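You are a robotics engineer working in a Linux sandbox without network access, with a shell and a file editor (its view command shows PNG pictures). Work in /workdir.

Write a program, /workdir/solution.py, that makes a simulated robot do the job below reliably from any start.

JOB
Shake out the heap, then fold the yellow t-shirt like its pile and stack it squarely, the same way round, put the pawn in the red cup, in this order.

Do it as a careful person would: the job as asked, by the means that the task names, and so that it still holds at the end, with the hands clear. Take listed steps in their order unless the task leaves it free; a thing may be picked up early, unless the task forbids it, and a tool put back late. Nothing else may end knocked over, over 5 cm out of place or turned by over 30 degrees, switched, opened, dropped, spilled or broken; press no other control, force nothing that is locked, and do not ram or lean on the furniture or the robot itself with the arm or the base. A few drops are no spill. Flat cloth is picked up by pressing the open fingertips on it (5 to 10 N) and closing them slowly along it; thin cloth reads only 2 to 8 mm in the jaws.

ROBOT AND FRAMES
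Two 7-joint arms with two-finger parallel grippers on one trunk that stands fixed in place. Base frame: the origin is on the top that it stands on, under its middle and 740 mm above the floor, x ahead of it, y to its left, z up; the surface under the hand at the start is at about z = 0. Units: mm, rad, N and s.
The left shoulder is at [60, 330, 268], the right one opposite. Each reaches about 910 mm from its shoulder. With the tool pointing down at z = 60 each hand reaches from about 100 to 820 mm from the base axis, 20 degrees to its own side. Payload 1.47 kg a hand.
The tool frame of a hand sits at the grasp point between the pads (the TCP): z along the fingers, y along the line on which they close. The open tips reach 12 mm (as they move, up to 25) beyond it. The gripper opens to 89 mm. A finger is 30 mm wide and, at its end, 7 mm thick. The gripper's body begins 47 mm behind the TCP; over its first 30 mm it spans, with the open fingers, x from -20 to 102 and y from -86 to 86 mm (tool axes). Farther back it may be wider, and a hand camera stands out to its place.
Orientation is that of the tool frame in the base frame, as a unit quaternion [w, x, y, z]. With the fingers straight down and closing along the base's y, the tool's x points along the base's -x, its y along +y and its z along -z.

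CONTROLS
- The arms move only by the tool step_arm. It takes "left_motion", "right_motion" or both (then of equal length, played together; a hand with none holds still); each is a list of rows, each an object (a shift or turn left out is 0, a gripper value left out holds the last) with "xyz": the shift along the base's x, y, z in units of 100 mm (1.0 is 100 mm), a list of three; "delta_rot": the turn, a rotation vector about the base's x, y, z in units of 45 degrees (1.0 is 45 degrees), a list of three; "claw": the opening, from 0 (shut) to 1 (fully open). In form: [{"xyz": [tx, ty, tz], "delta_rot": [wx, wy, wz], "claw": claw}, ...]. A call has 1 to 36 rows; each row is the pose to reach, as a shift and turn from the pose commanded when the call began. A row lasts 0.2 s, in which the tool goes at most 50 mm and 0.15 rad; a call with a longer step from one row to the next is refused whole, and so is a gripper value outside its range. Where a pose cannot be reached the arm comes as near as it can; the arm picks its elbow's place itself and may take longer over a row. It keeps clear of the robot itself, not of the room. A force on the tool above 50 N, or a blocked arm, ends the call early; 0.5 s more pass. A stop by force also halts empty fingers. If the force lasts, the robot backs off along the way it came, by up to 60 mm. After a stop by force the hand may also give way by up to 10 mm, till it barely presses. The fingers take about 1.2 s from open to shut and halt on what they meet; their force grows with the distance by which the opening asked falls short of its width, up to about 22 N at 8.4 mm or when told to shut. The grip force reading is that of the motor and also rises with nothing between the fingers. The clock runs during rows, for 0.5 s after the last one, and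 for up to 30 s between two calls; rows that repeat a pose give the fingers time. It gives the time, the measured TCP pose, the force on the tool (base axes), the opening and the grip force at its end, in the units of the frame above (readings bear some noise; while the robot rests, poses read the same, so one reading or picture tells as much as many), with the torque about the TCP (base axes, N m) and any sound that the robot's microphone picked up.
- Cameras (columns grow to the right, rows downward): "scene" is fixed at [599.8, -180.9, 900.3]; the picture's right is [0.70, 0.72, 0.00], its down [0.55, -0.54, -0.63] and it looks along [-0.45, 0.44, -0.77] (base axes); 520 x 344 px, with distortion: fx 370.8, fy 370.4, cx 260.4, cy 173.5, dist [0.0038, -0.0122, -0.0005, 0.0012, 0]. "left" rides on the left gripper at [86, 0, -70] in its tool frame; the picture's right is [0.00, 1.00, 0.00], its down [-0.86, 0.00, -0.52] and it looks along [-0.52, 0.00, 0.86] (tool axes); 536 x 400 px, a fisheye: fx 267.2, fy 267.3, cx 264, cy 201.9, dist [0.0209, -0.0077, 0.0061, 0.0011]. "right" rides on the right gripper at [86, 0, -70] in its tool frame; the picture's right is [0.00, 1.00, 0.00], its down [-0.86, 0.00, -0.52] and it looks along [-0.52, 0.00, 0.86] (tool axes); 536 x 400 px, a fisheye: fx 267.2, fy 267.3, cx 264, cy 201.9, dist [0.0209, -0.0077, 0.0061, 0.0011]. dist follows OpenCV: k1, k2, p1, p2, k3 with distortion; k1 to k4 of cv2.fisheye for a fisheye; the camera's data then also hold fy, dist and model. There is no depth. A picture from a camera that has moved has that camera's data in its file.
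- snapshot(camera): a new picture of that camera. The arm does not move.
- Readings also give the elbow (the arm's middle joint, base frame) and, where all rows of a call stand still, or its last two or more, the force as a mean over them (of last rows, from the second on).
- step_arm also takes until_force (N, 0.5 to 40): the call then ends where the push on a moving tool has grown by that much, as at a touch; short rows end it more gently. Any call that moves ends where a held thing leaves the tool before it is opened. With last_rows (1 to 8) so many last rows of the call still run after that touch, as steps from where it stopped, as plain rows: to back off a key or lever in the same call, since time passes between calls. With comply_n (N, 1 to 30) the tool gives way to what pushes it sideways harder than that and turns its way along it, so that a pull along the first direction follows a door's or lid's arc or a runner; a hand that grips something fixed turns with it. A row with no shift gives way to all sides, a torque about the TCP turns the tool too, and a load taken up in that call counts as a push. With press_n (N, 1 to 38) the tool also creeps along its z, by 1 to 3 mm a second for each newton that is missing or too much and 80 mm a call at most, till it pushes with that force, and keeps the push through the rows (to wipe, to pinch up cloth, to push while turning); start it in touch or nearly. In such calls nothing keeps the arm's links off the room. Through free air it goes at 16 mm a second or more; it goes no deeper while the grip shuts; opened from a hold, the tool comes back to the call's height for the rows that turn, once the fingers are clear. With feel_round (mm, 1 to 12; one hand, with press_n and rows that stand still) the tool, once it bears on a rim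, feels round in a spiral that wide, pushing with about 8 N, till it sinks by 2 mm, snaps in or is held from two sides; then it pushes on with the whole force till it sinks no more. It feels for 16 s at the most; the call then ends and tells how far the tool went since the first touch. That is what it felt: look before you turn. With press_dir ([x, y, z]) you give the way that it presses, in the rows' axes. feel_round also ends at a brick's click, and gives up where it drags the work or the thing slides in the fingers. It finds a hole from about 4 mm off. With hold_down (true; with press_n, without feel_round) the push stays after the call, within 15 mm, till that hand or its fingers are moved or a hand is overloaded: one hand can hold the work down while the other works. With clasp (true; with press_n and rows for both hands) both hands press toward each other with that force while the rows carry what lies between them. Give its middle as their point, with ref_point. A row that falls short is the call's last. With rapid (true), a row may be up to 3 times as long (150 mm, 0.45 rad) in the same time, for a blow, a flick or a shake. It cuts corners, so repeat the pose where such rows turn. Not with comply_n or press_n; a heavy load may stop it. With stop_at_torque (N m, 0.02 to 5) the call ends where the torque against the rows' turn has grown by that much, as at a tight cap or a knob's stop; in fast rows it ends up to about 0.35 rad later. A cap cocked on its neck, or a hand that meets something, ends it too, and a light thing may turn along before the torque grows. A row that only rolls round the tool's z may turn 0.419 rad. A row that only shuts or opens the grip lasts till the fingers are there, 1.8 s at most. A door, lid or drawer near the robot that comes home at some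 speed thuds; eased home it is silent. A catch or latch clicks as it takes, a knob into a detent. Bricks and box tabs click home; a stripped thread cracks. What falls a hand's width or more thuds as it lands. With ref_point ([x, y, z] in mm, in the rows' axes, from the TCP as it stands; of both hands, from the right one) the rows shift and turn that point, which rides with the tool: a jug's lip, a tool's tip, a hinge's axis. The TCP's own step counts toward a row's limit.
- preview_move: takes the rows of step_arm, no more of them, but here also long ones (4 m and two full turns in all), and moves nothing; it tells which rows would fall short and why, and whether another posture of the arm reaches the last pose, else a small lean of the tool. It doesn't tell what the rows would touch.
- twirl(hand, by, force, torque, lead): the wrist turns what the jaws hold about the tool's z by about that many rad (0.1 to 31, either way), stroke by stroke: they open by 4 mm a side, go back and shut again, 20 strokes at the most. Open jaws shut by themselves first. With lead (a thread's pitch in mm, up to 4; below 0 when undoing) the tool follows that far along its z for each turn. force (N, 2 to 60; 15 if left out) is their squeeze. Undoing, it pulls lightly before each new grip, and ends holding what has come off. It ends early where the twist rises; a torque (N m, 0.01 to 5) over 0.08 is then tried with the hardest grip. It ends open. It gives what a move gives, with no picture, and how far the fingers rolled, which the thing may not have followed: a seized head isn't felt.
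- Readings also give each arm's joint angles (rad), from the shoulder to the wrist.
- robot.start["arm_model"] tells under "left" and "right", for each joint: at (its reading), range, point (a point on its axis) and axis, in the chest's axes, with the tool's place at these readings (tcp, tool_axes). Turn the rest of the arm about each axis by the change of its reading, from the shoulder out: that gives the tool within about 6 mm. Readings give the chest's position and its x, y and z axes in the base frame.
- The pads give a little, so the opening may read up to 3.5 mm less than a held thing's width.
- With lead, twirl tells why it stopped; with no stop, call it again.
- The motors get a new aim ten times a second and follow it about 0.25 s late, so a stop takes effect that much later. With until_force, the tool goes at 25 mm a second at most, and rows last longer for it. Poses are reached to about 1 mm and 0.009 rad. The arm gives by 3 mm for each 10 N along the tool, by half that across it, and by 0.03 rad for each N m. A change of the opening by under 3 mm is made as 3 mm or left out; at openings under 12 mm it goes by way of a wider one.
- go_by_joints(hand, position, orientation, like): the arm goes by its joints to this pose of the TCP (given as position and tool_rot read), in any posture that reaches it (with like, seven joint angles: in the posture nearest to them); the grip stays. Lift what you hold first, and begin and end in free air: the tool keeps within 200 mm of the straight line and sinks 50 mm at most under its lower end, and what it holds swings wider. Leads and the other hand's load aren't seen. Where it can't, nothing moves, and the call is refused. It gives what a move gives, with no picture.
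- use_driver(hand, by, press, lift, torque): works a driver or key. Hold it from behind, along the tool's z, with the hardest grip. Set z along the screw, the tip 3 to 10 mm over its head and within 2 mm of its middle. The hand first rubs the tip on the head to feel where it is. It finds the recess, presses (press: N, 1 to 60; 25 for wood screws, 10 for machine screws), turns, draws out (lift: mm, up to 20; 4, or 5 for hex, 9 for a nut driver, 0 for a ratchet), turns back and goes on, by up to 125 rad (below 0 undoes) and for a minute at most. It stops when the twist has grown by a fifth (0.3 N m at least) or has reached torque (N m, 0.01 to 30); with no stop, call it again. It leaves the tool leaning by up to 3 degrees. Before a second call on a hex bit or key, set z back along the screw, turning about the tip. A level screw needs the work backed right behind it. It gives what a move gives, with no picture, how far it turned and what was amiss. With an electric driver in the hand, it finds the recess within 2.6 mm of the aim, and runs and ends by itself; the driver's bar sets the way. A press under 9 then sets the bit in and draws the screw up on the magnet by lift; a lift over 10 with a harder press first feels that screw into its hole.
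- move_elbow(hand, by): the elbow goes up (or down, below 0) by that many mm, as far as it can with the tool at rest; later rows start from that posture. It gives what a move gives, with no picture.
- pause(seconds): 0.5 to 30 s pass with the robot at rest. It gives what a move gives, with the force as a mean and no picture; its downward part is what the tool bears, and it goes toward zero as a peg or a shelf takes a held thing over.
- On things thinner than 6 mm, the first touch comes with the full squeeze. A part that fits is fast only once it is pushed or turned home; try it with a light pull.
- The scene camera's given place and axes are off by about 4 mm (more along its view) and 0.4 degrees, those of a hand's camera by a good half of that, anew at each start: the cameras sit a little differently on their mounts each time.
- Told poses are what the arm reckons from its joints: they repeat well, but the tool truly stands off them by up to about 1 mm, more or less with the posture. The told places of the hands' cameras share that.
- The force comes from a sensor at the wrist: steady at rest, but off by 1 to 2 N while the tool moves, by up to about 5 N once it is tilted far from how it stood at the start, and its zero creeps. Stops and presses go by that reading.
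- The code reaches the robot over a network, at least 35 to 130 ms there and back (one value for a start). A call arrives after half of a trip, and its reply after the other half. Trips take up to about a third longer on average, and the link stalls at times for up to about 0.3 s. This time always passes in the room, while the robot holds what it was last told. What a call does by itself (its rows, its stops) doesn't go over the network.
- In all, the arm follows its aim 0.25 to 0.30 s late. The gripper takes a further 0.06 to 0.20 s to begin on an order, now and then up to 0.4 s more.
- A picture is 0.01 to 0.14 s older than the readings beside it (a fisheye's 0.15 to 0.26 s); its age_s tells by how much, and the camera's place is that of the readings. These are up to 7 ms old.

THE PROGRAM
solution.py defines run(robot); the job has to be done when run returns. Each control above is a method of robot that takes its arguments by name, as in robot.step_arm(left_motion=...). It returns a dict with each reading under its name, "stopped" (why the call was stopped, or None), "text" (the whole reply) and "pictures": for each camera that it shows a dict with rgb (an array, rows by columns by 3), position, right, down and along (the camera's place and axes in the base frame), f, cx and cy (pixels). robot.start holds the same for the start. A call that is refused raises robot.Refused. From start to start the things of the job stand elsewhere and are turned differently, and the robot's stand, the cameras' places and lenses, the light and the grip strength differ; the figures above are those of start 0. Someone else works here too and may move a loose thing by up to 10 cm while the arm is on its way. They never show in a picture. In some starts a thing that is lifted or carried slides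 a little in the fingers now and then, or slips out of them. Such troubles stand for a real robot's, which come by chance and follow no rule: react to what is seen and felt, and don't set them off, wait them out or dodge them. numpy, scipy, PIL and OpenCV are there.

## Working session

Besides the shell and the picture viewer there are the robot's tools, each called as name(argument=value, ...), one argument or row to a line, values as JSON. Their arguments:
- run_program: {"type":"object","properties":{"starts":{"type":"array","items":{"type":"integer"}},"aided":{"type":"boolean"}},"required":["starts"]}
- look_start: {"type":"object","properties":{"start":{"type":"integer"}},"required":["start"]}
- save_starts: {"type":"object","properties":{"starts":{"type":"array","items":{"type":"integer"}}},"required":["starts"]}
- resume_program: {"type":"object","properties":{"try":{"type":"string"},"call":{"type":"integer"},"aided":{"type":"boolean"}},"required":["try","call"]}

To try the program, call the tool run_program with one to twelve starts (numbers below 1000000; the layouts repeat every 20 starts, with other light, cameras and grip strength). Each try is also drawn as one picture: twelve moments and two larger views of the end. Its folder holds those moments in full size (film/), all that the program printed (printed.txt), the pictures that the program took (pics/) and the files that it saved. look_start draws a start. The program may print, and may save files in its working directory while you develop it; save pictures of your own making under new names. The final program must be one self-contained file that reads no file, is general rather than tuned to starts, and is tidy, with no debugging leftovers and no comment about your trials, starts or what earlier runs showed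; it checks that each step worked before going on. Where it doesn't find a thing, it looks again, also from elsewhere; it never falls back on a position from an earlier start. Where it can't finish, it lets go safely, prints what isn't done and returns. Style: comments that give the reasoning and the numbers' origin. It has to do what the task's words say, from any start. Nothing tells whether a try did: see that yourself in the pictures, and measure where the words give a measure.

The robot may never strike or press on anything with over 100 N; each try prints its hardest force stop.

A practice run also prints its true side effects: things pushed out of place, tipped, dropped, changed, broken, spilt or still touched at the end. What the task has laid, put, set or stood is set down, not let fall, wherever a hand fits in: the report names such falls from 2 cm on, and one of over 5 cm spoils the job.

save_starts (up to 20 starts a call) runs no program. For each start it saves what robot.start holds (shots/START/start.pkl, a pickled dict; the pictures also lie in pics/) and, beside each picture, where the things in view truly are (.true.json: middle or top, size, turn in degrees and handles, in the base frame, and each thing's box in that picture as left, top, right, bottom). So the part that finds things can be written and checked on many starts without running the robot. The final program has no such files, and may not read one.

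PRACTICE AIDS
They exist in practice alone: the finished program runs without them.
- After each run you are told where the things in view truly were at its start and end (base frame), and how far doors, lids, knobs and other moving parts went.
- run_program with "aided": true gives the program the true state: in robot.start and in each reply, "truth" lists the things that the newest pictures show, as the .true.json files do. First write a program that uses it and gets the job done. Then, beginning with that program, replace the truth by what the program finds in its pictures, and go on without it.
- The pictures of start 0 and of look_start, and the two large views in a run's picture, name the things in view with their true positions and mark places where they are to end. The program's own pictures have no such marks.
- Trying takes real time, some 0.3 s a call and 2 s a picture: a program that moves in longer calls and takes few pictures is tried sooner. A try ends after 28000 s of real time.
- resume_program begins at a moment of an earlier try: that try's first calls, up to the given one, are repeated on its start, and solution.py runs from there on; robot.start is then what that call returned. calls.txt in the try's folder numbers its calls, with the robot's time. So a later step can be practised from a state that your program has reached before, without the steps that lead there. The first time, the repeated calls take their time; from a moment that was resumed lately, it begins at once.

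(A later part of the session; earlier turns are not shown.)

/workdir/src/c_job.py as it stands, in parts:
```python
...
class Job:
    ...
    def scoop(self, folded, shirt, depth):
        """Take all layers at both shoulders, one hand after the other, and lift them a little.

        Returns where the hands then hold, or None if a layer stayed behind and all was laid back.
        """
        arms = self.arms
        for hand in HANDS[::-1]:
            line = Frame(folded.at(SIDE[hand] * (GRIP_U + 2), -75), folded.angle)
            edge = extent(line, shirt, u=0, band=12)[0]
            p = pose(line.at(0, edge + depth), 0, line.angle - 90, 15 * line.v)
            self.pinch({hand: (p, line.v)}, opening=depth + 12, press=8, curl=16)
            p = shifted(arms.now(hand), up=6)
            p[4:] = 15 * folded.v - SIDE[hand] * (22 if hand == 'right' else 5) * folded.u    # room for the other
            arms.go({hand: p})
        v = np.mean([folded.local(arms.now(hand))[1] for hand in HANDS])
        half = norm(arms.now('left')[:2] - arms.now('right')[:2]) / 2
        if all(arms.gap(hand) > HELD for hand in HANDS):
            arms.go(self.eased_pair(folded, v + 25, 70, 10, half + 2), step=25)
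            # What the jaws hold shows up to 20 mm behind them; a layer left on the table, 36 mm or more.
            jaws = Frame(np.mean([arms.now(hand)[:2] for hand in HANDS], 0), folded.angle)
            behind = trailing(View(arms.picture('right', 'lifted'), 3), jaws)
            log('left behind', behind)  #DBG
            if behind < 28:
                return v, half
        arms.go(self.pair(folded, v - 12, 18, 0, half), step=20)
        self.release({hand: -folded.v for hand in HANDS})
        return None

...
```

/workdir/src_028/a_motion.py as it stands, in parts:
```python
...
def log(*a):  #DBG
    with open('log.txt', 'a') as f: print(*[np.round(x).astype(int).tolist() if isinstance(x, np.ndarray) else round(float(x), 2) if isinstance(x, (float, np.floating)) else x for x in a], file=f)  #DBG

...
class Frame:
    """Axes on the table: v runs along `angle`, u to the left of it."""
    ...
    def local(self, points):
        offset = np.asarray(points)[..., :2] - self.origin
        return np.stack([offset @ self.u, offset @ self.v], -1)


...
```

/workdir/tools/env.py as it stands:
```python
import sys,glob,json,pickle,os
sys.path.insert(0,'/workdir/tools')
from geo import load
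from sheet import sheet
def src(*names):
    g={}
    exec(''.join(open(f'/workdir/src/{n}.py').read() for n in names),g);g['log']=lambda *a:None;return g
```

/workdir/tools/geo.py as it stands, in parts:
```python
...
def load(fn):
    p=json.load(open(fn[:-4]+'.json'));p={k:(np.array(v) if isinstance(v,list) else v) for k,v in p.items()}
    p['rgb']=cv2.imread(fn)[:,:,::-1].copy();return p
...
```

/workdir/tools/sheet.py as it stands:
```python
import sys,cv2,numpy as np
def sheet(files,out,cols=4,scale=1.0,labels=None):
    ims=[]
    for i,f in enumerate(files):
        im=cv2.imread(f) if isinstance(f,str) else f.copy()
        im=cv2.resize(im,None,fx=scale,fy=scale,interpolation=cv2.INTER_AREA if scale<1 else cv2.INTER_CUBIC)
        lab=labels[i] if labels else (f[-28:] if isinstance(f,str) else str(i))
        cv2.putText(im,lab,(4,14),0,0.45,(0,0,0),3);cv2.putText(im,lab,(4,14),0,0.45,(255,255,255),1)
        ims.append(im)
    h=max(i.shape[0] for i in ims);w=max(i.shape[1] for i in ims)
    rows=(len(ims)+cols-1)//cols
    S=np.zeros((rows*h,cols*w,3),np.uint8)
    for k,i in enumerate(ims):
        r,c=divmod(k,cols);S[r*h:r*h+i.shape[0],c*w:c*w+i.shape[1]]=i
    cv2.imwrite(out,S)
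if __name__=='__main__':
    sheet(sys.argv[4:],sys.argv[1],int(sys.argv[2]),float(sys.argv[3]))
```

```bash
cd /workdir; for s in 0 2 5 4 7 11 14 12 16 15 17 3; do d=runs/029_start$s; echo "$s: $(grep -E "^(packet|placed|SETBACK|left behind|hanging)" $d/log.txt | sed -E 's/^packet \[[^]]*\]/pk/; s/size.*//; s/left behind/lb/' | cut -c1-70 | head -14 | tr '\n' '|')"; done; python3 tools/onpk.py /tmp/z.png 4 12 $(for s in 0 2 5 4 7 11 14 12 16 15 17 3; do ls runs/029_start$s/v*packet.png 2>/dev/null | head -1; done); python3 tools/onpile.py /tmp/z2.png 4 62 $(for s in 0 2 5 4 7 11 14 12 16 15 17 3; do ls runs/029_start$s/v*placed.png 2>/dev/null | tail -1; done)
```

```text
0: pk 3.81 [188, 197] 0.87|pk 54.64 [182, 196] 0.86|lb 5.01|hanging 142.68|placed [-81, -89] [101, 99] [7, -6] -1.2 |
2: pk -3.65 [202, 199] 0.8|pk 52.7 [194, 194] 0.82|lb 0.03|hanging 141.14|placed [-87, -97] [100, 98] [2, 0] -9.39 |SETBACK the shirt lies askew on the pile|
5: pk 0.0 [190, 204] 0.82|pk 51.55 [185, 202] 0.83|lb 2.18|hanging 150.06|placed [-94, -104] [90, 85] [-1, -2] 8.53 |
4: SETBACK stopped in row 4 (right hand): the force on the tool passed it|SETBACK time|
7: SETBACK time|
11: pk 1.25 [213, 213] 0.81|SETBACK the fold is not neat|pk -0.0 [192, 208] 0.87|pk 46.04 [194, 208] 0.87|lb 5.91|hanging 144.47|placed [-87, -99] [111, 93] [14, 5] -10.69 |SETBACK the shirt sticks out over the pile|
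14: pk -3.81 [190, 208] 0.81|pk 53.75 [181, 205] 0.85|lb 26.44|hanging 153.74|placed [-81, -110] [113, 92] [-1, -2] -7.04 |SETBACK the shirt sticks out over the pile|SETBACK the pawn is not in the jaws|SETBACK the arms cannot get there|SETBACK the arms cannot get there|SETBACK the arms cannot get there|SETBACK the arms cannot get there|SETBACK the arms cannot get there|SETBACK the arms cannot get there|SETBACK the arms cannot get there|
12: pk 1.33 [189, 199] 0.83|pk 50.71 [180, 202] 0.86|lb -0.0|hanging 151.92|placed [-84, -102] [103, 86] [0, -2] -2.71 |
16: pk 0.0 [198, 210] 0.84|pk 63.43 [195, 209] 0.85|SETBACK the arms cannot get there|
15: pk -2.54 [199, 208] 0.8|pk 48.81 [194, 203] 0.82|lb 10.45|hanging 149.97|placed [-81, -104] [93, 89] [-8, 8] -7.82 |
17: pk -2.91 [191, 204] 0.8|pk 50.6 [186, 202] 0.82|lb 9.19|hanging 149.47|placed [-87, -98] [109, 91] [4, -4] -6.25 |SETBACK the shirt sticks out over the pile|
3: pk -1.27 [200, 204] 0.82|pk 49.4 [192, 201] 0.85|lb 7.27|hanging 149.54|placed [-92, -90] [98, 89] [0, -4] 0.14 |SETBACK the pawn is not in the jaws|
029_start0/v114_packet.png hem-neck [-32. -13.] neck-fold 179.0
029_start2/v097_packet.png hem-neck [-35. -25.] neck-fold 178.0
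029_start5/v112_packet.png hem-neck [-35. -27.] neck-fold 183.0
029_start11/v092_packet.png hem-neck [-50. -43.] neck-fold 190.0
029_start14/v093_packet.png hem-neck [-44. -34.] neck-fold 191.0
029_start12/v113_packet.png hem-neck [-45. -38.] neck-fold 185.0
029_start16/v094_packet.png hem-neck [-36. -32.] neck-fold 188.0
029_start15/v089_packet.png hem-neck [-47. -33.] neck-fold 189.0
029_start17/v111_packet.png hem-neck [-38. -32.] neck-fold 182.0
029_start3/v110_packet.png hem-neck [-28. -27.] neck-fold 187.0
```

View /tmp/z.png

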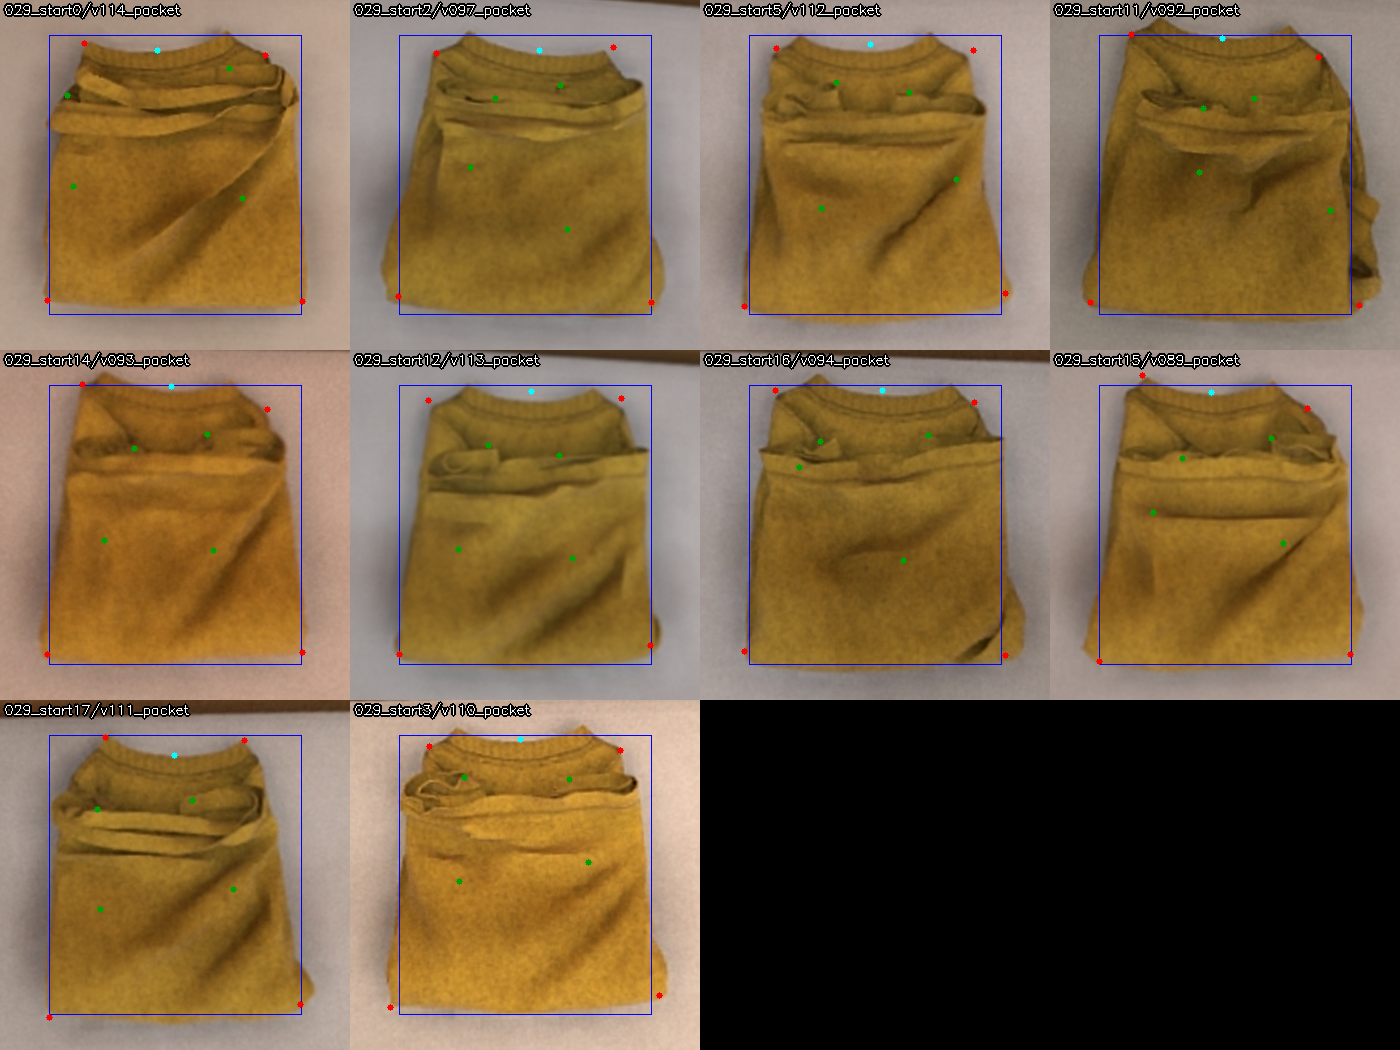

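View /tmp/z2.png

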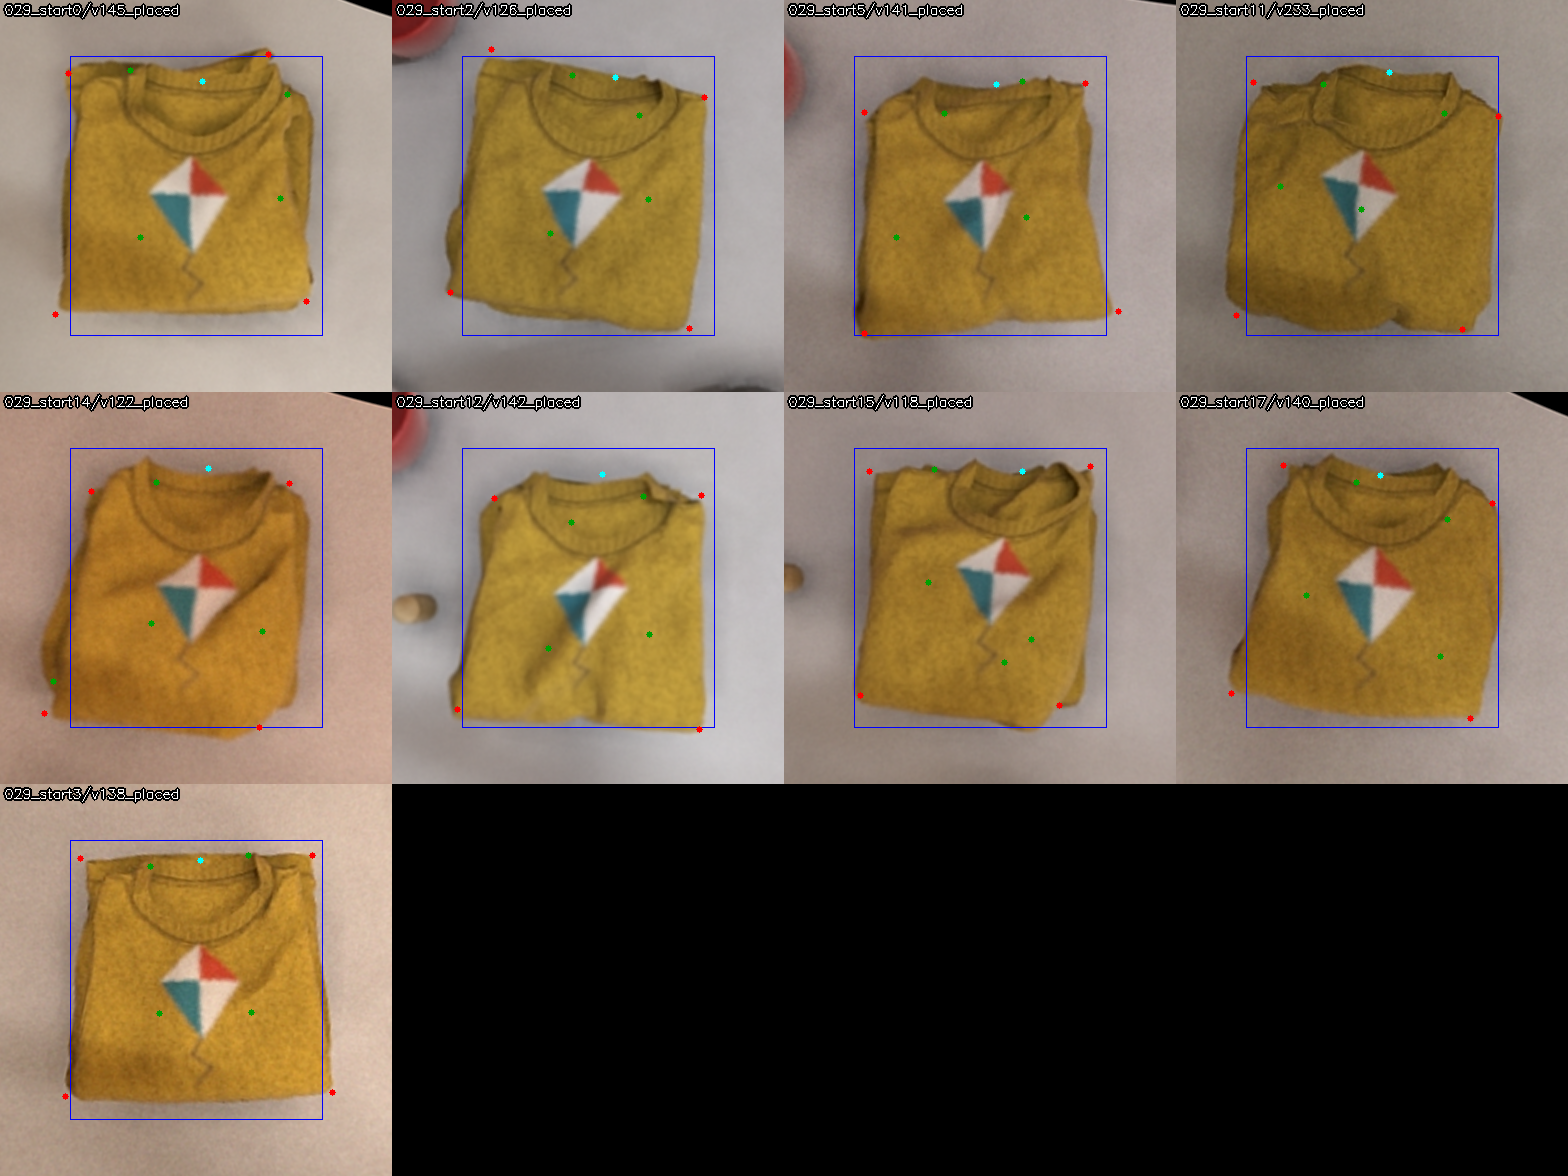

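```bash
cd /workdir; cat > tools/t_skew.py <<'EOF'
import sys,json,glob,re,numpy as np
sys.path.insert(0,'tools');from env import src;from geo import load
g=src('a_motion','b_vision');Frame=g['Frame'];heading=g['heading'];wrap=g['wrap']
rows=[]
for d in sys.argv[1:]:
    L=open(d+'/log.txt').read().split('\n')
    for i,l in enumerate(L):
        m=re.match(r'\[(\d+)\] snap \w+ spun',l)
        if m: spun=f'{d}/v{int(m[1]):03d}_spun.png';H={}
        if l.startswith('packet'): pk=[float(x) for x in re.findall(r'-?[\d.]+',l)]
        m=re.search(r' pinch ([LR])(\[[^\]]*\]).* o=([\d.]+)',l)
        if m and 'spun' in dir(): H[m[1]]=(eval(m[2]),float(m[3]))
        m=re.match(r'\[(\d+)\] snap \w+ placed',l)
        if m:
            j=json.load(open(f'{d}/v{int(m[1]):03d}_placed.json')); t=j['truth']
            p=max([x for x in j['all'] if x['name'].startswith('folded y')],key=lambda x:x['centre'][2]);P=Frame(p['centre'],p['yaw']+90)
            c=P.local(np.array(t['corners'])); c=c[np.lexsort((c[:,0],c[:,1]>0))]
            foldang=-np.degrees(np.arctan2(c[1,1]-c[0,1],c[1,0]-c[0,0]))
            kite=float(re.findall(r'-?[\d.]+',L[i+1])[6]) if L[i+1].startswith('placed') else np.nan
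            F=Frame(pk[:2],pk[2]);ts=json.load(open(spun[:-4]+'.json'))['truth']
            cs=F.local(np.array(ts['corners']));cs=cs[np.lexsort((cs[:,0],cs[:,1]>0))]
            hl,hr=F.local(np.array(H['L'][0],float)),F.local(np.array(H['R'][0],float))
            handang=np.degrees(np.arctan2(hl[1]-hr[1],hl[0]-hr[0])); f0=np.degrees(np.arctan2(cs[3,1]-cs[2,1],cs[3,0]-cs[2,0]))
            o=F.local(np.array(ts['own_corners']));o=o[np.argsort(o[:,1])[:2]];o=o[np.argsort(o[:,0])]
            un=c[:2,0].mean();us=cs[2:,0].mean();neck=F.local(np.array(ts['neck']))[0]
            print(d[5:].ljust(12),'hand %5.1f fold0 %5.1f hemdv %4.0f | foldang %5.1f kite %5.1f | u fold0 %4.0f neck0 %4.0f -> near u %4.0f neck u %4.0f'%(handang,f0,o[1,1]-o[0,1],foldang,kite,us,neck,un,P.local(np.array(t['neck']))[0]),H['L'][1],H['R'][1],p['centre'][:2],p['yaw']+90)
            rows.append([handang,f0,o[1,1]-o[0,1],us,neck,foldang,kite,un,P.local(np.array(t['neck']))[0]])
R=np.array(rows);np.set_printoptions(precision=2,suppress=True,linewidth=150);print(np.corrcoef(R.T)[5:]);print(R.mean(0),R.std(0))
for y in (5,6,7,8):
  for cols in ([0],[0,1],[0,4],[0,1,2,3,4]):
    A=np.c_[R[:,cols],np.ones(len(R))];w=np.linalg.lstsq(A,R[:,y],rcond=None)[0];print(y,cols,w,(A@w-R[:,y]).std().round(1))
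EOF
python3 tools/t_skew.py runs/025_* runs/026_* runs/029_*
```

```text
025_start20  hand  -0.3 fold0   1.0 hemdv   10 | foldang   3.0 kite   5.3 | u fold0   -4 neck0    6 -> near u   -0 neck u    9 7.6 6.5 [399.0, 292.0] 24.0
025_start21  hand   1.0 fold0  -4.6 hemdv  -18 | foldang  -4.6 kite   1.0 | u fold0   -2 neck0   -8 -> near u    2 neck u  -15 6.8 7.5 [211.0, 98.0] -12.0
025_start26  hand   3.0 fold0  -2.2 hemdv  -50 | foldang   2.0 kite   4.1 | u fold0   -2 neck0   -5 -> near u   -5 neck u   -5 7.0 6.3 [391.0, 278.0] 22.0
025_start27  hand   4.1 fold0  -5.5 hemdv   -7 | foldang  -4.2 kite  -5.3 | u fold0   -2 neck0   -9 -> near u    3 neck u  -16 4.8 3.9 [345.0, 107.0] 12.0
025_start28  hand   1.2 fold0  -2.3 hemdv    7 | foldang   2.4 kite   0.6 | u fold0   -3 neck0    0 -> near u   -2 neck u    1 7.3 7.9 [257.0, 69.0] -9.0
025_start29  hand  -3.2 fold0  -2.2 hemdv   17 | foldang   1.4 kite   2.9 | u fold0   -7 neck0   11 -> near u  -10 neck u   10 4.3 7.2 [308.0, 105.0] -13.0
025_start30  hand  -3.5 fold0   0.5 hemdv  -23 | foldang   8.1 kite  11.7 | u fold0    4 neck0   16 -> near u   -9 neck u   24 6.5 5.7 [350.0, 10.0] -9.0
025_start31  hand   1.9 fold0  -2.7 hemdv    1 | foldang   0.8 kite  -3.3 | u fold0   -2 neck0   -5 -> near u   -4 neck u   -9 6.9 5.9 [316.0, 35.0] 14.0
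025_start33  hand  -2.0 fold0   1.9 hemdv   16 | foldang   3.0 kite   4.4 | u fold0   -2 neck0   16 -> near u   -8 neck u   11 6.8 8.4 [319.0, -10.0] 26.0
025_start36  hand   0.1 fold0  -1.8 hemdv   -3 | foldang  -3.4 kite   5.2 | u fold0   -4 neck0   15 -> near u   -2 neck u   12 4.8 7.2 [397.0, 312.0] -7.0
025_start37  hand  -2.1 fold0  -3.3 hemdv   -6 | foldang  -1.7 kite   0.1 | u fold0   -1 neck0    4 -> near u   -3 neck u    2 6.4 7.6 [376.0, 67.0] 27.0
025_start38  hand   4.0 fold0  -1.4 hemdv   -0 | foldang  -4.3 kite  -2.0 | u fold0   -4 neck0   -6 -> near u    2 neck u  -11 5.3 6.4 [192.0, 108.0] -4.0
026_start22  hand   3.1 fold0  -0.8 hemdv   -5 | foldang  -0.9 kite  -5.0 | u fold0   -2 neck0   -0 -> near u    2 neck u   -1 7.2 7.6 [230.0, 102.0] -10.0
026_start24  hand   2.7 fold0   1.1 hemdv   -9 | foldang   2.1 kite  -6.5 | u fold0   -4 neck0  -15 -> near u    1 neck u  -26 8.1 4.7 [428.0, 140.0] -15.0
026_start25  hand  -0.3 fold0  -4.4 hemdv   -2 | foldang   0.3 kite   2.6 | u fold0   -0 neck0    2 -> near u   -3 neck u   -2 8.3 7.6 [274.0, 69.0] 15.0
026_start32  hand  -2.9 fold0   1.1 hemdv    8 | foldang  -0.4 kite  -1.0 | u fold0   -0 neck0    6 -> near u    2 neck u   -6 6.8 8.8 [254.0, 98.0] 8.0
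026_start34  hand   0.1 fold0  -5.0 hemdv  -11 | foldang  -2.8 kite  -7.1 | u fold0    5 neck0   -9 -> near u   -3 neck u  -14 5.9 7.3 [321.0, 35.0] 20.0
026_start35  hand  -3.2 fold0  -1.0 hemdv  -34 | foldang   3.7 kite   1.2 | u fold0    3 neck0   -2 -> near u    3 neck u    1 6.9 8.1 [296.0, 102.0] 3.0
026_start39  hand   7.4 fold0   0.4 hemdv    4 | foldang  -6.1 kite -10.8 | u fold0   -2 neck0  -11 -> near u   15 neck u  -24 7.4 4.7 [330.0, -2.0] -19.0
026_start39  hand   3.4 fold0   0.5 hemdv  -28 | foldang  -0.5 kite  -6.0 | u fold0   -4 neck0  -12 -> near u    9 neck u  -18 7.0 7.4 [329.0, -2.0] -19.0
026_start48  hand  -4.3 fold0   0.5 hemdv   -2 | foldang   5.5 kite   3.1 | u fold0   -0 neck0    8 -> near u  -10 neck u    4 7.3 8.1 [257.0, 69.0] -9.0
026_start49  hand   4.1 fold0   3.0 hemdv    9 | foldang   2.0 kite   1.8 | u fold0   -4 neck0   -9 -> near u    1 neck u   -5 6.4 7.2 [308.0, 105.0] -13.0
026_start50  hand  -0.0 fold0   2.1 hemdv    4 | foldang  -0.4 kite  -1.0 | u fold0   -3 neck0   -1 -> near u   -0 neck u   -6 4.8 8.2 [350.0, 10.0] -8.0
026_start58  hand   1.5 fold0  -0.7 hemdv   -8 | foldang  -1.9 kite   0.5 | u fold0    3 neck0   -3 -> near u    2 neck u  -14 6.8 9.7 [192.0, 108.0] -4.0
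029_start0   hand   1.5 fold0   0.3 hemdv  -16 | foldang   2.9 kite  -1.2 | u fold0    4 neck0   -1 -> near u   11 neck u   -5 7.6 5.6 [399.0, 292.0] 24.0
029_start11  hand   6.1 fold0  -2.0 hemdv   -1 | foldang  -3.7 kite -10.7 | u fold0    8 neck0   -3 -> near u   16 neck u  -13 8.5 4.4 [316.0, 35.0] 14.0
029_start12  hand  -1.6 fold0  -4.1 hemdv    5 | foldang  -4.7 kite  -2.7 | u fold0   -2 neck0   -3 -> near u    7 neck u  -10 6.8 6.8 [254.0, 98.0] 8.0
029_start14  hand   7.5 fold0  -1.8 hemdv   -5 | foldang  -3.8 kite  -7.0 | u fold0   -0 neck0   -8 -> near u   31 neck u   -9 6.5 5.3 [321.0, 35.0] 20.0
029_start15  hand   5.7 fold0  -2.9 hemdv  -20 | foldang  -3.0 kite  -7.8 | u fold0    3 neck0  -11 -> near u   14 neck u  -30 7.6 4.8 [296.0, 102.0] 3.0
029_start17  hand   5.0 fold0  -3.2 hemdv   -2 | foldang  -5.8 kite  -6.2 | u fold0   -2 neck0   -2 -> near u   15 neck u   -6 6.8 4.0 [376.0, 67.0] 27.0
029_start2   hand   6.4 fold0  -3.5 hemdv  -12 | foldang  -8.5 kite  -9.4 | u fold0   -3 neck0  -10 -> near u   13 neck u  -20 6.9 8.1 [230.0, 102.0] -10.0
029_start3   hand  -1.1 fold0  -3.1 hemdv    6 | foldang   1.0 kite   0.1 | u fold0    2 neck0    4 -> near u   -2 neck u   -3 8.0 7.0 [402.0, 108.0] 9.0
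029_start5   hand  -1.1 fold0  -1.4 hemdv    6 | foldang   4.9 kite   8.5 | u fold0   -6 neck0   -2 -> near u   -8 neck u  -12 5.1 8.0 [274.0, 69.0] 15.0
[[-0.64  0.5  -0.04 -0.    0.48  1.    0.73 -0.64  0.57]
 [-0.74  0.25  0.04 -0.22  0.71  0.73  1.   -0.74  0.76]
 [ 0.77 -0.11 -0.13  0.26 -0.55 -0.64 -0.74  1.   -0.53]
 [-0.65  0.24  0.18 -0.07  0.9   0.57  0.76 -0.53  1.  ]]
[ 1.34 -1.44 -5.12 -1.08 -1.41 -0.54 -1.21  2.38 -6.28] [ 3.3   2.18 14.16  3.28  8.1   3.73  5.4   8.9  11.48]
5 [0] [-0.73  0.43] 2.9
5 [0, 1] [-0.67  0.73  1.4 ] 2.4
5 [0, 4] [-0.7   0.02  0.42] 2.9
5 [0, 1, 2, 3, 4] [-0.67  0.79 -0.06  0.02  0.01  1.24] 2.2
6 [0] [-1.2  0.4] 3.7
6 [0, 1] [-1.17  0.39  0.92] 3.6
6 [0, 4] [-0.77  0.25  0.17] 3.4
6 [0, 1, 2, 3, 4] [-0.68  0.26 -0.11 -0.46  0.32 -0.53] 2.8
7 [0] [ 2.07 -0.4 ] 5.7
7 [0, 1] [ 2.07 -0.07 -0.49] 5.7
7 [0, 4] [ 2.06 -0.01 -0.39] 5.7
7 [0, 1, 2, 3, 4] [ 2.01  0.07  0.05  0.72 -0.05  0.74] 5.3
8 [0] [-2.27 -3.23] 8.7
8 [0, 1] [-2.2   0.88 -2.07] 8.5
8 [0, 4] [-0.08  1.25 -4.4 ] 5.0
8 [0, 1, 2, 3, 4] [ 0.04  0.36 -0.15 -0.33  1.35 -5.  ] 4.6
```

```bash
cd /workdir; echo == 4; grep -B5 -m1 SETBACK runs/029_start4/log.txt | cut -c1-300; grep -E "^(spread|pick|rope|half|SETB)" runs/029_start4/log.txt | cut -c1-170; echo == 7;  grep -E "^(spread|pick|rope|half|SETB)" runs/029_start7/log.txt | cut -c1-170; echo == 16; grep -B5 -m1 SETBACK runs/029_start16/log.txt | cut -c1-300; echo == 14; grep -A32 "not in the jaws" runs/029_start14/log.txt | cut -c1-260
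```

```text
== 4
[91] t=180.3 r=1187 swing R[322, -241, 128, -89, 0, 12] F[0, 0, -1] o=88.8 q=[-0.5, -0.8, 0.7, 2.8, 0.8, 1.2, 1.2]  
[92] t=181.1 r=1188 swing L[320, -117, 127, -89, 0, -12] F[0, 0, 0] o=88.4 q=[1.2, 0.1, -0.2, 2.2, 0.2, 0.7, -0.7]  
[93] t=182.8 r=1193 pinch R[322, -240, 10, -89, 0, 12] F[1, 0, 0] o=39.6 q=[-0.6, -0.3, 1.0, 2.9, 1.0, 0.6, 1.0] L[319, -117, 11, -89, 0, -12] F[0, 0, 1] o=39.9 q=[1.1, 0.4, -0.1, 2.2, 0.3, 0.4, -0.8]  
[94] t=184.0 r=1201 pinch R[325, -239, 4, -89, 1, 12] F[1, -1, 7] o=39.9 q=[-0.6, -0.3, 1.0, 2.9, 1.0, 0.5, 1.0] L[321, -120, 4, -89, 1, -12] F[0, 1, 5] o=39.9 q=[1.1, 0.4, -0.1, 2.2, 0.3, 0.4, -0.8]  
[95] t=185.4 r=1212 pinch R[331, -239, 5, -89, 4, 12] F[1, 0, 4] o=11.2 q=[-0.6, -0.3, 1.0, 2.9, 1.1, 0.5, 1.0] L[327, -122, 5, -89, 4, -12] F[0, 0, 2] o=12.9 q=[1.1, 0.4, -0.1, 2.2, 0.3, 0.3, -0.8]  STOP stopped in row 4 (right hand): the force on the tool passed its limit at 50 N (the readings are
SETBACK stopped in row 4 (right hand): the force on the tool passed its limit at 50 N (the readings are from after the stop); the commanded pose is now the measured one
spread [] whole [246, -227] 21.68 83.13 174.38 hem area 25336.0 print 12.0
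pick 0 [313, -99] [462, -150] [440, -262]
rope [598, -20] [-28, -96] 396.68
half 216.14
spread ['tips'] whole [489, -18] -82.55 18.22 83.27 hem ([372.0, -181.0], 3, 285, 6.2) area 87372.0 print 0.0
half 128.0
spread ['tips', 'hem'] whole [314, -172] -0.56 3.32 13.1 hem ([317.0, -175.0], 0, 280, 4.4) area 112556.0 print 0.0
SETBACK stopped in row 4 (right hand): the force on the tool passed its limit at 50 N (the readings are from after the stop); the commanded pose is now the measured one
spread [] whole [311, -172] 0.05 30.83 69.66 hem area 65868.0 print 0.0
pick 1 [690, -224] [688, -108] [690, -224]
rope [598, -36] [-53, -85] 375.14
half 205.37
spread ['tips'] whole [496, -299] 73.61 25.32 79.83 hem ([529.0, -28.0], -49, 257, 72.9) area 67804.0 print 0.0
half 160.8
spread ['tips', 'tips'] whole [496, 19] -87.34 17.34 47.13 hem ([500.0, -5.0], -98, 284, 5.1) area 83692.0 print 368.0
half 128.0
SETBACK time
== 7
spread [] whole [441, -203] -159.95 85.01 175.25 hem area 24504.0 print 64.0
pick 0 [369, -325] [246, -164] [226, -274]
rope [582, -8] [-47, -88] 411.33
half 223.47
spread ['tips'] whole [445, -26] -75.71 14.94 52.36 hem ([471.0, -335.0], 57, 278, 19.9) area 86248.0 print 544.0
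half 210.68
spread ['tips', 'tips'] whole [437, -11] -81.36 20.41 76.35 hem ([327.0, -165.0], -6, 277, 11.3) area 82520.0 print 4.0
half 127.73
spread ['tips', 'tips', 'hem'] whole [262, -173] 2.83 5.24 15.3 hem ([271.0, -175.0], 1, 277, 4.9) area 104564.0 print 0.0
half 127.69
spread ['tips', 'hem', 'hem'] whole [262, -176] 2.75 6.59 17.48 hem ([275.0, -178.0], 1, 283, 5.9) area 102680.0 print 0.0
pick 1 [278, -320] [274, -34] [278, -320]
rope [656, -72] [-62, -79] 368.1
half 192.85
spread ['tips'] whole [439, -305] 66.77 28.61 100.69 hem ([460.0, -291.0], 59, 273, 10.8) area 66008.0 print 0.0
half 129.47
spread ['tips', 'hem'] whole [258, -172] -0.87 11.81 24.91 hem ([270.0, -175.0], -1, 276, 8.7) area 91904.0 print 428.0
half 126.95
spread ['tips', 'hem', 'hem'] whole [256, -178] 0.67 10.19 23.78 hem ([268.0, -176.0], 2, 275, 6.4) area 95468.0 print 480.0
pick 2 [583, -292] [272, -314] [266, -36]
rope [498, -176] [-33, -94] 240.58
rope [564, 20] [-43, -90] 436.41
half 234.2
SETBACK time
== 16
[108] t=214.8 r=1302 pinch R[583, -235, 5, -27, 7, 13] F[-3, -2, 7] o=54.3 q=[0.4, 0.5, -0.3, 2.1, 0.7, 0.5, 0.0]  
[109] t=217.0 r=1318 pinch R[593, -214, 7, -27, 14, 28] F[1, -1, 2] o=5.6 q=[0.2, 0.5, -0.1, 2.1, 1.1, 0.5, -0.4]  
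[110] t=218.4 r=1333 scoop R[593, -215, 12, -27, -13, 23] F[1, 0, 0] o=4.4 q=[0.2, 0.7, -0.2, 1.7, 0.6, 1.1, 0.1]  
REFUSED left [471, -174, 124, -27, 7, 13]
[111] t=222.8 r=1364 pinch L[477, -139, 148, -25, 9, 12] F[-1, -1, 0] o=88.4 q=[0.6, 0.7, 0.5, 1.2, -0.6, 1.4, 0.7]   NOTE left hand out of reach, approached as far as the arm can: row 14 (row 14: the arm would meet the other arm; short by 43.0 mm and 0.052 rad)
SETBACK the arms cannot get there
== 14
SETBACK the pawn is not in the jaws
[135] t=267.3 r=1992 rise R[158, 263, 121, -15, -29, 8] F[0, 0, 0] o=69.2 q=[1.0, 0.6, 0.2, 1.6, 0.4, 1.1, 1.3]  
[136] t=269.4 r=1994 put_down L[570, 335, 470, 0, 30, 0] F[-1, 0, 0] o=40.3 q=[-0.0, -0.3, 0.0, 1.8, 0.0, 1.1, -0.0] R[158, 263, 120, -15, -29, 8] F[0, 0, 0] o=39.5 q=[1.0, 0.6, 0.2, 1.6, 0.4, 1.1, 1.3]  
[137] t=271.1 r=1996 rise L[570, 335, 470, 0, 30, 0] F[0, 0, 0] o=88.9 q=[-0.0, -0.3, 0.0, 1.8, 0.0, 1.1, -0.0] R[158, 263, 119, -15, -29, 8] F[0, 0, 0] o=88.5 q=[1.0, 0.6, 0.2, 1.6, 0.4, 1.1, 1.3]  
[138] t=274.4 r=1999 swing R[431, -399, 300, 0, 0, 0] F[0, 0, 0] o=88.5 q=[-0.2, -0.3, -0.0, 2.1, -0.0, 1.4, -0.2]  
[139] t=276.2 r=2001 swing L[273, 321, 338, -20, 13, -5] F[0, 0, 0] o=88.9 q=[-0.5, -1.2, 0.2, 2.5, 0.3, 1.6, -0.7]  
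[140] snap left things {'own_corners': [[382, 87, 51], [223, 108, 9], [308, -20, 42], [286, 56, 60]], 'neck': [404, 56, 46], 'top_z': 89, 'lies_open': 0.27}
things (array([107.61956522, 177.70652174]), None) [339, 360]
plan 13.4 right [108, 178, 16, 45, 8, 8] [339, 360, 16, 75, 3, 12]
plan 18.62 right [108, 178, 16, 180, -12, 0] [339, 360, 16, 75, 3, 12]
plan 19.4 right [108, 178, 18, 45, 13, 13] [339, 360, 18, 75, 5, 17]
[141] t=280.0 r=2007 swing L[570, 336, 470, 0, 30, 0] F[0, 0, 0] o=88.9 q=[-0.0, -0.3, 0.0, 1.8, 0.0, 1.1, -0.0]  
[142] t=283.0 r=2010 swing R[331, 130, 200, 60, 0, 0] F[0, 0, 0] o=88.5 q=[1.0, 0.2, 0.0, 1.8, -0.0, 1.1, -0.0]  
[143] preview every row is in reach
[144] t=286.8 r=2013 take_pawn R[100, 171, 65, 45, 8, 9] F[0, 0, 0] o=59.7 q=[1.3, 0.2, 0.2, 2.3, -0.4, 0.5, 1.0]  
[145] t=289.7 r=2016 take_pawn R[107, 178, 17, 45, 8, 8] F[0, 0, 0] o=59.7 q=[1.4, 0.4, 0.1, 2.2, -0.4, 0.4, 1.1]  
[146] t=290.7 r=2017 take_pawn R[108, 178, 16, 45, 8, 9] F[0, 0, 1] o=23.9 q=[1.4, 0.4, 0.1, 2.2, -0.4, 0.4, 1.1]  
[147] t=292.6 r=2020 take_pawn R[93, 162, 113, 45, 9, 9] F[0, 0, -1] o=23.9 q=[1.3, 0.1, 0.2, 2.3, -0.3, 0.7, 1.0]  
[148] t=293.5 r=2022 peer_at_cup R[96, 164, 114, 45, 9, 9] F[0, -1, 0] o=23.9 q=[1.3, 0.1, 0.2, 2.2, -0.3, 0.7, 1.0]   NOTE right hand out of reach, approached as far as the arm can: row 1 (row 1: the arm would meet the other arm; short by 35.0 mm and 0.07 rad
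[149] t=294.3 r=2023 set_pawn R[96, 164, 114, 45, 9, 9] F[0, -1, 0] o=23.9 q=[1.3, 0.1, 0.2, 2.2, -0.3, 0.7, 1.0]   NOTE right hand out of reach, approached as far as the arm can: row 1 (row 1: the arm would meet the other arm; short by 19.0 mm and 0.0 rad)
[150] t=299.5 r=2028 set_pawn R[107, 178, 16, 45, 8, 8] F[0, 0, 0] o=23.9 q=[1.3, 0.4, 0.2, 2.2, -0.4, 0.4, 1.1]  STOP stopped in row 21 (right hand): the force on the tool changed by as much as was asked; the commanded pose now 
down -0.22
[151] t=300.9 r=2029 set_pawn R[107, 178, 16, 45, 8, 8] F[0, 0, 0] o=33.4 q=[1.3, 0.4, 0.2, 2.2, -0.4, 0.4, 1.1]  
[152] t=302.4 r=2031 set_pawn R[107, 177, 70, 45, 8, 8] F[0, 0, 0] o=33.4 q=[1.3, 0.2, 0.2, 2.2, -0.3, 0.6, 1.0]   NOTE right hand out of reach, approached as far as the arm can: row 4 (row 4: the arm would meet the other arm; short by 21.0 mm and 0.0 rad)
SETBACK the arms cannot get there
[153] t=303.8 r=2032 rise R[107, 177, 70, 45, 8, 8] F[0, 0, 0] o=88.9 q=[1.3, 0.2, 0.2, 2.2, -0.3, 0.6, 1.0]   NOTE right hand out of reach, approached as far as the arm can: row 1 (row 1: the arm would meet the other arm; short by 25.0 mm and 0.0 rad)
[154] t=306.7 r=2034 put_down L[571, 334, 470, 0, 30, 0] F[0, 0, 0] o=39.9 q=[-0.0, -0.3, 0.0, 1.8, 0.0, 1.1, -0.0] R[107, 177, 70, 45, 8, 8] F[0, 0, 0] o=39.5 q=[1.3, 0.2, 0.2, 2.2, -0.3, 0.6, 1.0]  
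[155] t=308.1 r=2035 rise L[571, 335, 470, 0, 30, 0] F[0, 0, 0] o=88.9 q=[-0.0, -0.3, 0.0, 1.8, 0.0, 1.1, -0.0] R[107, 177, 69, 45, 8, 8] F[0, 0, 0] o=88.9 q=[1.3, 0.2, 0.2, 2.2, -0.3, 0.6, 1.0]   NOTE right hand out of reach, approached as far as the arm can:
[156] t=309.0 r=2036 rise R[107, 177, 70, 45, 8, 8] F[0, 0, 0] o=88.9 q=[1.3, 0.2, 0.2, 2.2, -0.3, 0.6, 1.0]   NOTE right hand out of reach, approached as far as the arm can: row 1 (row 1: the arm would meet the other arm; short by 25.0 mm and 0.0 rad)
SETBACK the arms cannot get there
[157] t=309.9 r=2037 rise R[107, 177, 70, 45, 8, 8] F[0, 0, 0] o=88.9 q=[1.3, 0.2, 0.2, 2.2, -0.3, 0.6, 1.0]   NOTE right hand out of reach, approached as far as the arm can: row 1 (row 1: the arm would meet the other arm; short by 25.0 mm and 0.0 rad)
[158] t=311.9 r=2038 put_down L[571, 335, 470, 0, 30, 0] F[0, 0, 0] o=39.5 q=[-0.0, -0.3, 0.0, 1.8, 0.0, 1.1, -0.0] R[107, 177, 69, 45, 8, 8] F[0, 0, 0] o=39.5 q=[1.3, 0.2, 0.2, 2.2, -0.3, 0.6, 1.0]  
[159] t=313.3 r=2039 rise L[571, 335, 470, 0, 30, 0] F[0, 0, 0] o=88.9 q=[-0.0, -0.3, 0.0, 1.8, 0.0, 1.1, -0.0] R[107, 177, 69, 45, 8, 8] F[0, 0, 0] o=88.9 q=[1.3, 0.2, 0.2, 2.2, -0.3, 0.6, 1.0]   NOTE right hand out of reach, approached as far as the arm can:
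```

```bash
cd /workdir; grep -B14 -m1 SETBACK runs/029_start4/log.txt | head -10 | cut -c1-260; grep -n -E "^ *95[ :]" runs/029_start4/calls.txt | cut -c1-400; cat > tools/t_spin.py <<'EOF'
import sys,json,re,numpy as np
out=[];nk=[]
for d in sys.argv[1:]:
    L=open(d+'/log.txt').read().split('\n');last=None
    for i,l in enumerate(L):
        if l.startswith('wall'): w=l.split();wall,lane=float(w[1]),float(w[3])
        if l.startswith('strip ') and 'neck' in l:
            v=[eval(x) for x in re.findall(r'\[[^\]]*\]',l)]; st=(v[1],v[2],v[3])
        if l.startswith('packet'):
            pk=[float(x) for x in re.findall(r'-?[\d.]+',l)]
            if abs(pk[2])>25 and last is not None and abs(last[2])<25:
                to=np.array([wall-170,np.clip(-160,lane-80,lane+80)]);q=to-[60,62]-[60,-330];a=np.degrees(np.arctan2(q[1],q[0]))+32
                out.append(f'{d[5:].replace("start","")} {a:.0f}{pk[2]-a:+.0f}');nk.append([st[2][0],(st[0][-2]-st[1][-2])/2,(st[0][1]-st[1][1])/2,(st[0][8]-st[1][8])/2])
            last=pk
print(', '.join(out));nk=np.array(nk);print(nk.mean(0),nk.std(0),np.corrcoef(nk.T)[0],(nk[:,0]-nk[:,1]).std());print(nk[:,:2].T.astype(int))
EOF
python3 tools/t_spin.py runs/025_* runs/026_* runs/028_* runs/029_*; python3 tools/sheet.py /tmp/z.png 3 0.9 $(ls runs/029_start4/v0[89]*png | head -3) runs/029_start7/v*spread.png
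```

```text
[83] t=164.5 r=1135 swing R[445, -174, 317, 0, 14, 0] F[0, 0, 0] o=88.8 q=[0.4, -0.4, 0.0, 2.2, -0.1, 1.1, 0.5]  
[84] snap right strip {'own_corners': [[325, -217, 17], [335, -150, 17], [590, -159, 17], [568, -228, 12]], 'neck': [687, -178, 3], 'top_z': 46, 'lies_open': 0.55}
strip [192, 384] half 88.3 [80, 82, 85, 85, 87, 89, 89, 92, 92, 92, 92, 92, 88, 87, 85, 79] [94, 94, 96, 95, 99, 99, 99, 99, 94, 94, 92, 90, 88, 83, 81, 73] neck [-3, 373]
[85] t=167.3 r=1140 swing R[318, -241, 128, -89, 0, 12] F[0, 0, -1] o=88.8 q=[-0.7, -0.9, 0.8, 2.8, 0.9, 1.3, 1.1]  
[86] t=170.4 r=1144 swing L[316, -117, 128, -89, 0, -12] F[0, 0, 0] o=88.8 q=[1.2, 0.1, -0.1, 2.2, 0.2, 0.7, -0.7]  
[87] t=172.3 r=1149 pinch R[317, -240, 10, -89, 0, 12] F[0, 1, 0] o=29.7 q=[-0.7, -0.4, 1.0, 2.9, 1.0, 0.6, 1.0] L[315, -116, 11, -89, 0, -12] F[0, 0, 0] o=29.7 q=[1.1, 0.4, -0.1, 2.2, 0.4, 0.4, -0.9]  
[88] t=174.3 r=1166 pinch R[333, -239, 6, -89, 0, 12] F[-1, 1, 7] o=3.3 q=[-0.7, -0.3, 1.1, 2.9, 0.9, 0.5, 1.0] L[331, -120, 5, -89, 1, -12] F[0, 0, 6] o=0.3 q=[1.1, 0.4, -0.1, 2.2, 0.4, 0.4, -0.9]  
[89] t=177.0 r=1183 release R[326, -238, 64, -89, 0, 12] F[1, 0, 0] o=30.0 q=[-0.6, -0.6, 0.9, 2.9, 0.9, 0.9, 1.1] L[325, -118, 62, -89, 0, -12] F[0, 0, 0] o=30.0 q=[1.1, 0.3, -0.1, 2.2, 0.3, 0.5, -0.8]  
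[90] t=179.4 r=1186 rise R[327, -239, 119, -89, 0, 12] F[0, 0, 0] o=88.8 q=[-0.6, -0.8, 0.7, 2.8, 0.8, 1.1, 1.1] L[325, -119, 119, -89, 0, -12] F[0, 0, 0] o=88.4 q=[1.2, 0.2, -0.2, 2.2, 0.2, 0.7, -0.7]  
[91] t=180.3 r=1187 swing R[322, -241, 128, -89, 0, 12] F[0, 0, -1] o=88.8 q=[-0.5, -0.8, 0.7, 2.8, 0.8, 1.2, 1.2]  
95:95 185.4 s step_arm
025_20 49+3, 025_21 47-2, 025_26 50+11, 025_27 48+1, 025_28 47-1, 025_29 46-1, 025_30 43+2, 025_31 46+0, 025_33 38+5, 025_36 49+3, 025_37 47+3, 025_38 48+0, 026_22 47+7, 026_24 46+4, 026_25 47+2, 026_32 48+1, 026_34 45+3, 026_35 47+4, 026_39 39+4, 026_39 39+2, 026_48 48+3, 026_49 46+1, 026_50 43+2, 026_58 47-0, 028_12 48+2, 028_15 47+4, 028_19 40+2, 028_2 48+2, 028_3 46+1, 028_4 46+6, 028_5 48+4, 028_7 48+8, 028_9 46+15, 029_0 49+5, 029_11 45+1, 029_12 48+3, 029_14 45+9, 029_15 47+1, 029_16 49+14, 029_17 47+3, 029_2 48+5, 029_3 46+4, 029_5 48+4
[1.8372093  1.06976744 0.30232558 0.02325581] [5.8545559  4.3208276  5.19630855 2.9490903 ] [ 1.          0.1746617  -0.2032518  -0.00382156] 6.641438655096537
[[ -3  -3  -3   3   0  -7   6   1  -5  -3  -2  -6  13  10  -8   1   7   5
    9   7  -2   6   1   4   0   6   6   0  -3  14   8 -12   7  14  -1   0
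    2   8   0  -3  -2   0   4]
 [ -3  -3   6   0  -1  -2   1   1  11  10  -4   4   5  -2  -2   2   3   0
   -6   3   4   2  -2   1   1   5   1   0   0  10  -5  -9  10   0  -3   1
   -1  -1   4  -1   6  -1   1]]
```

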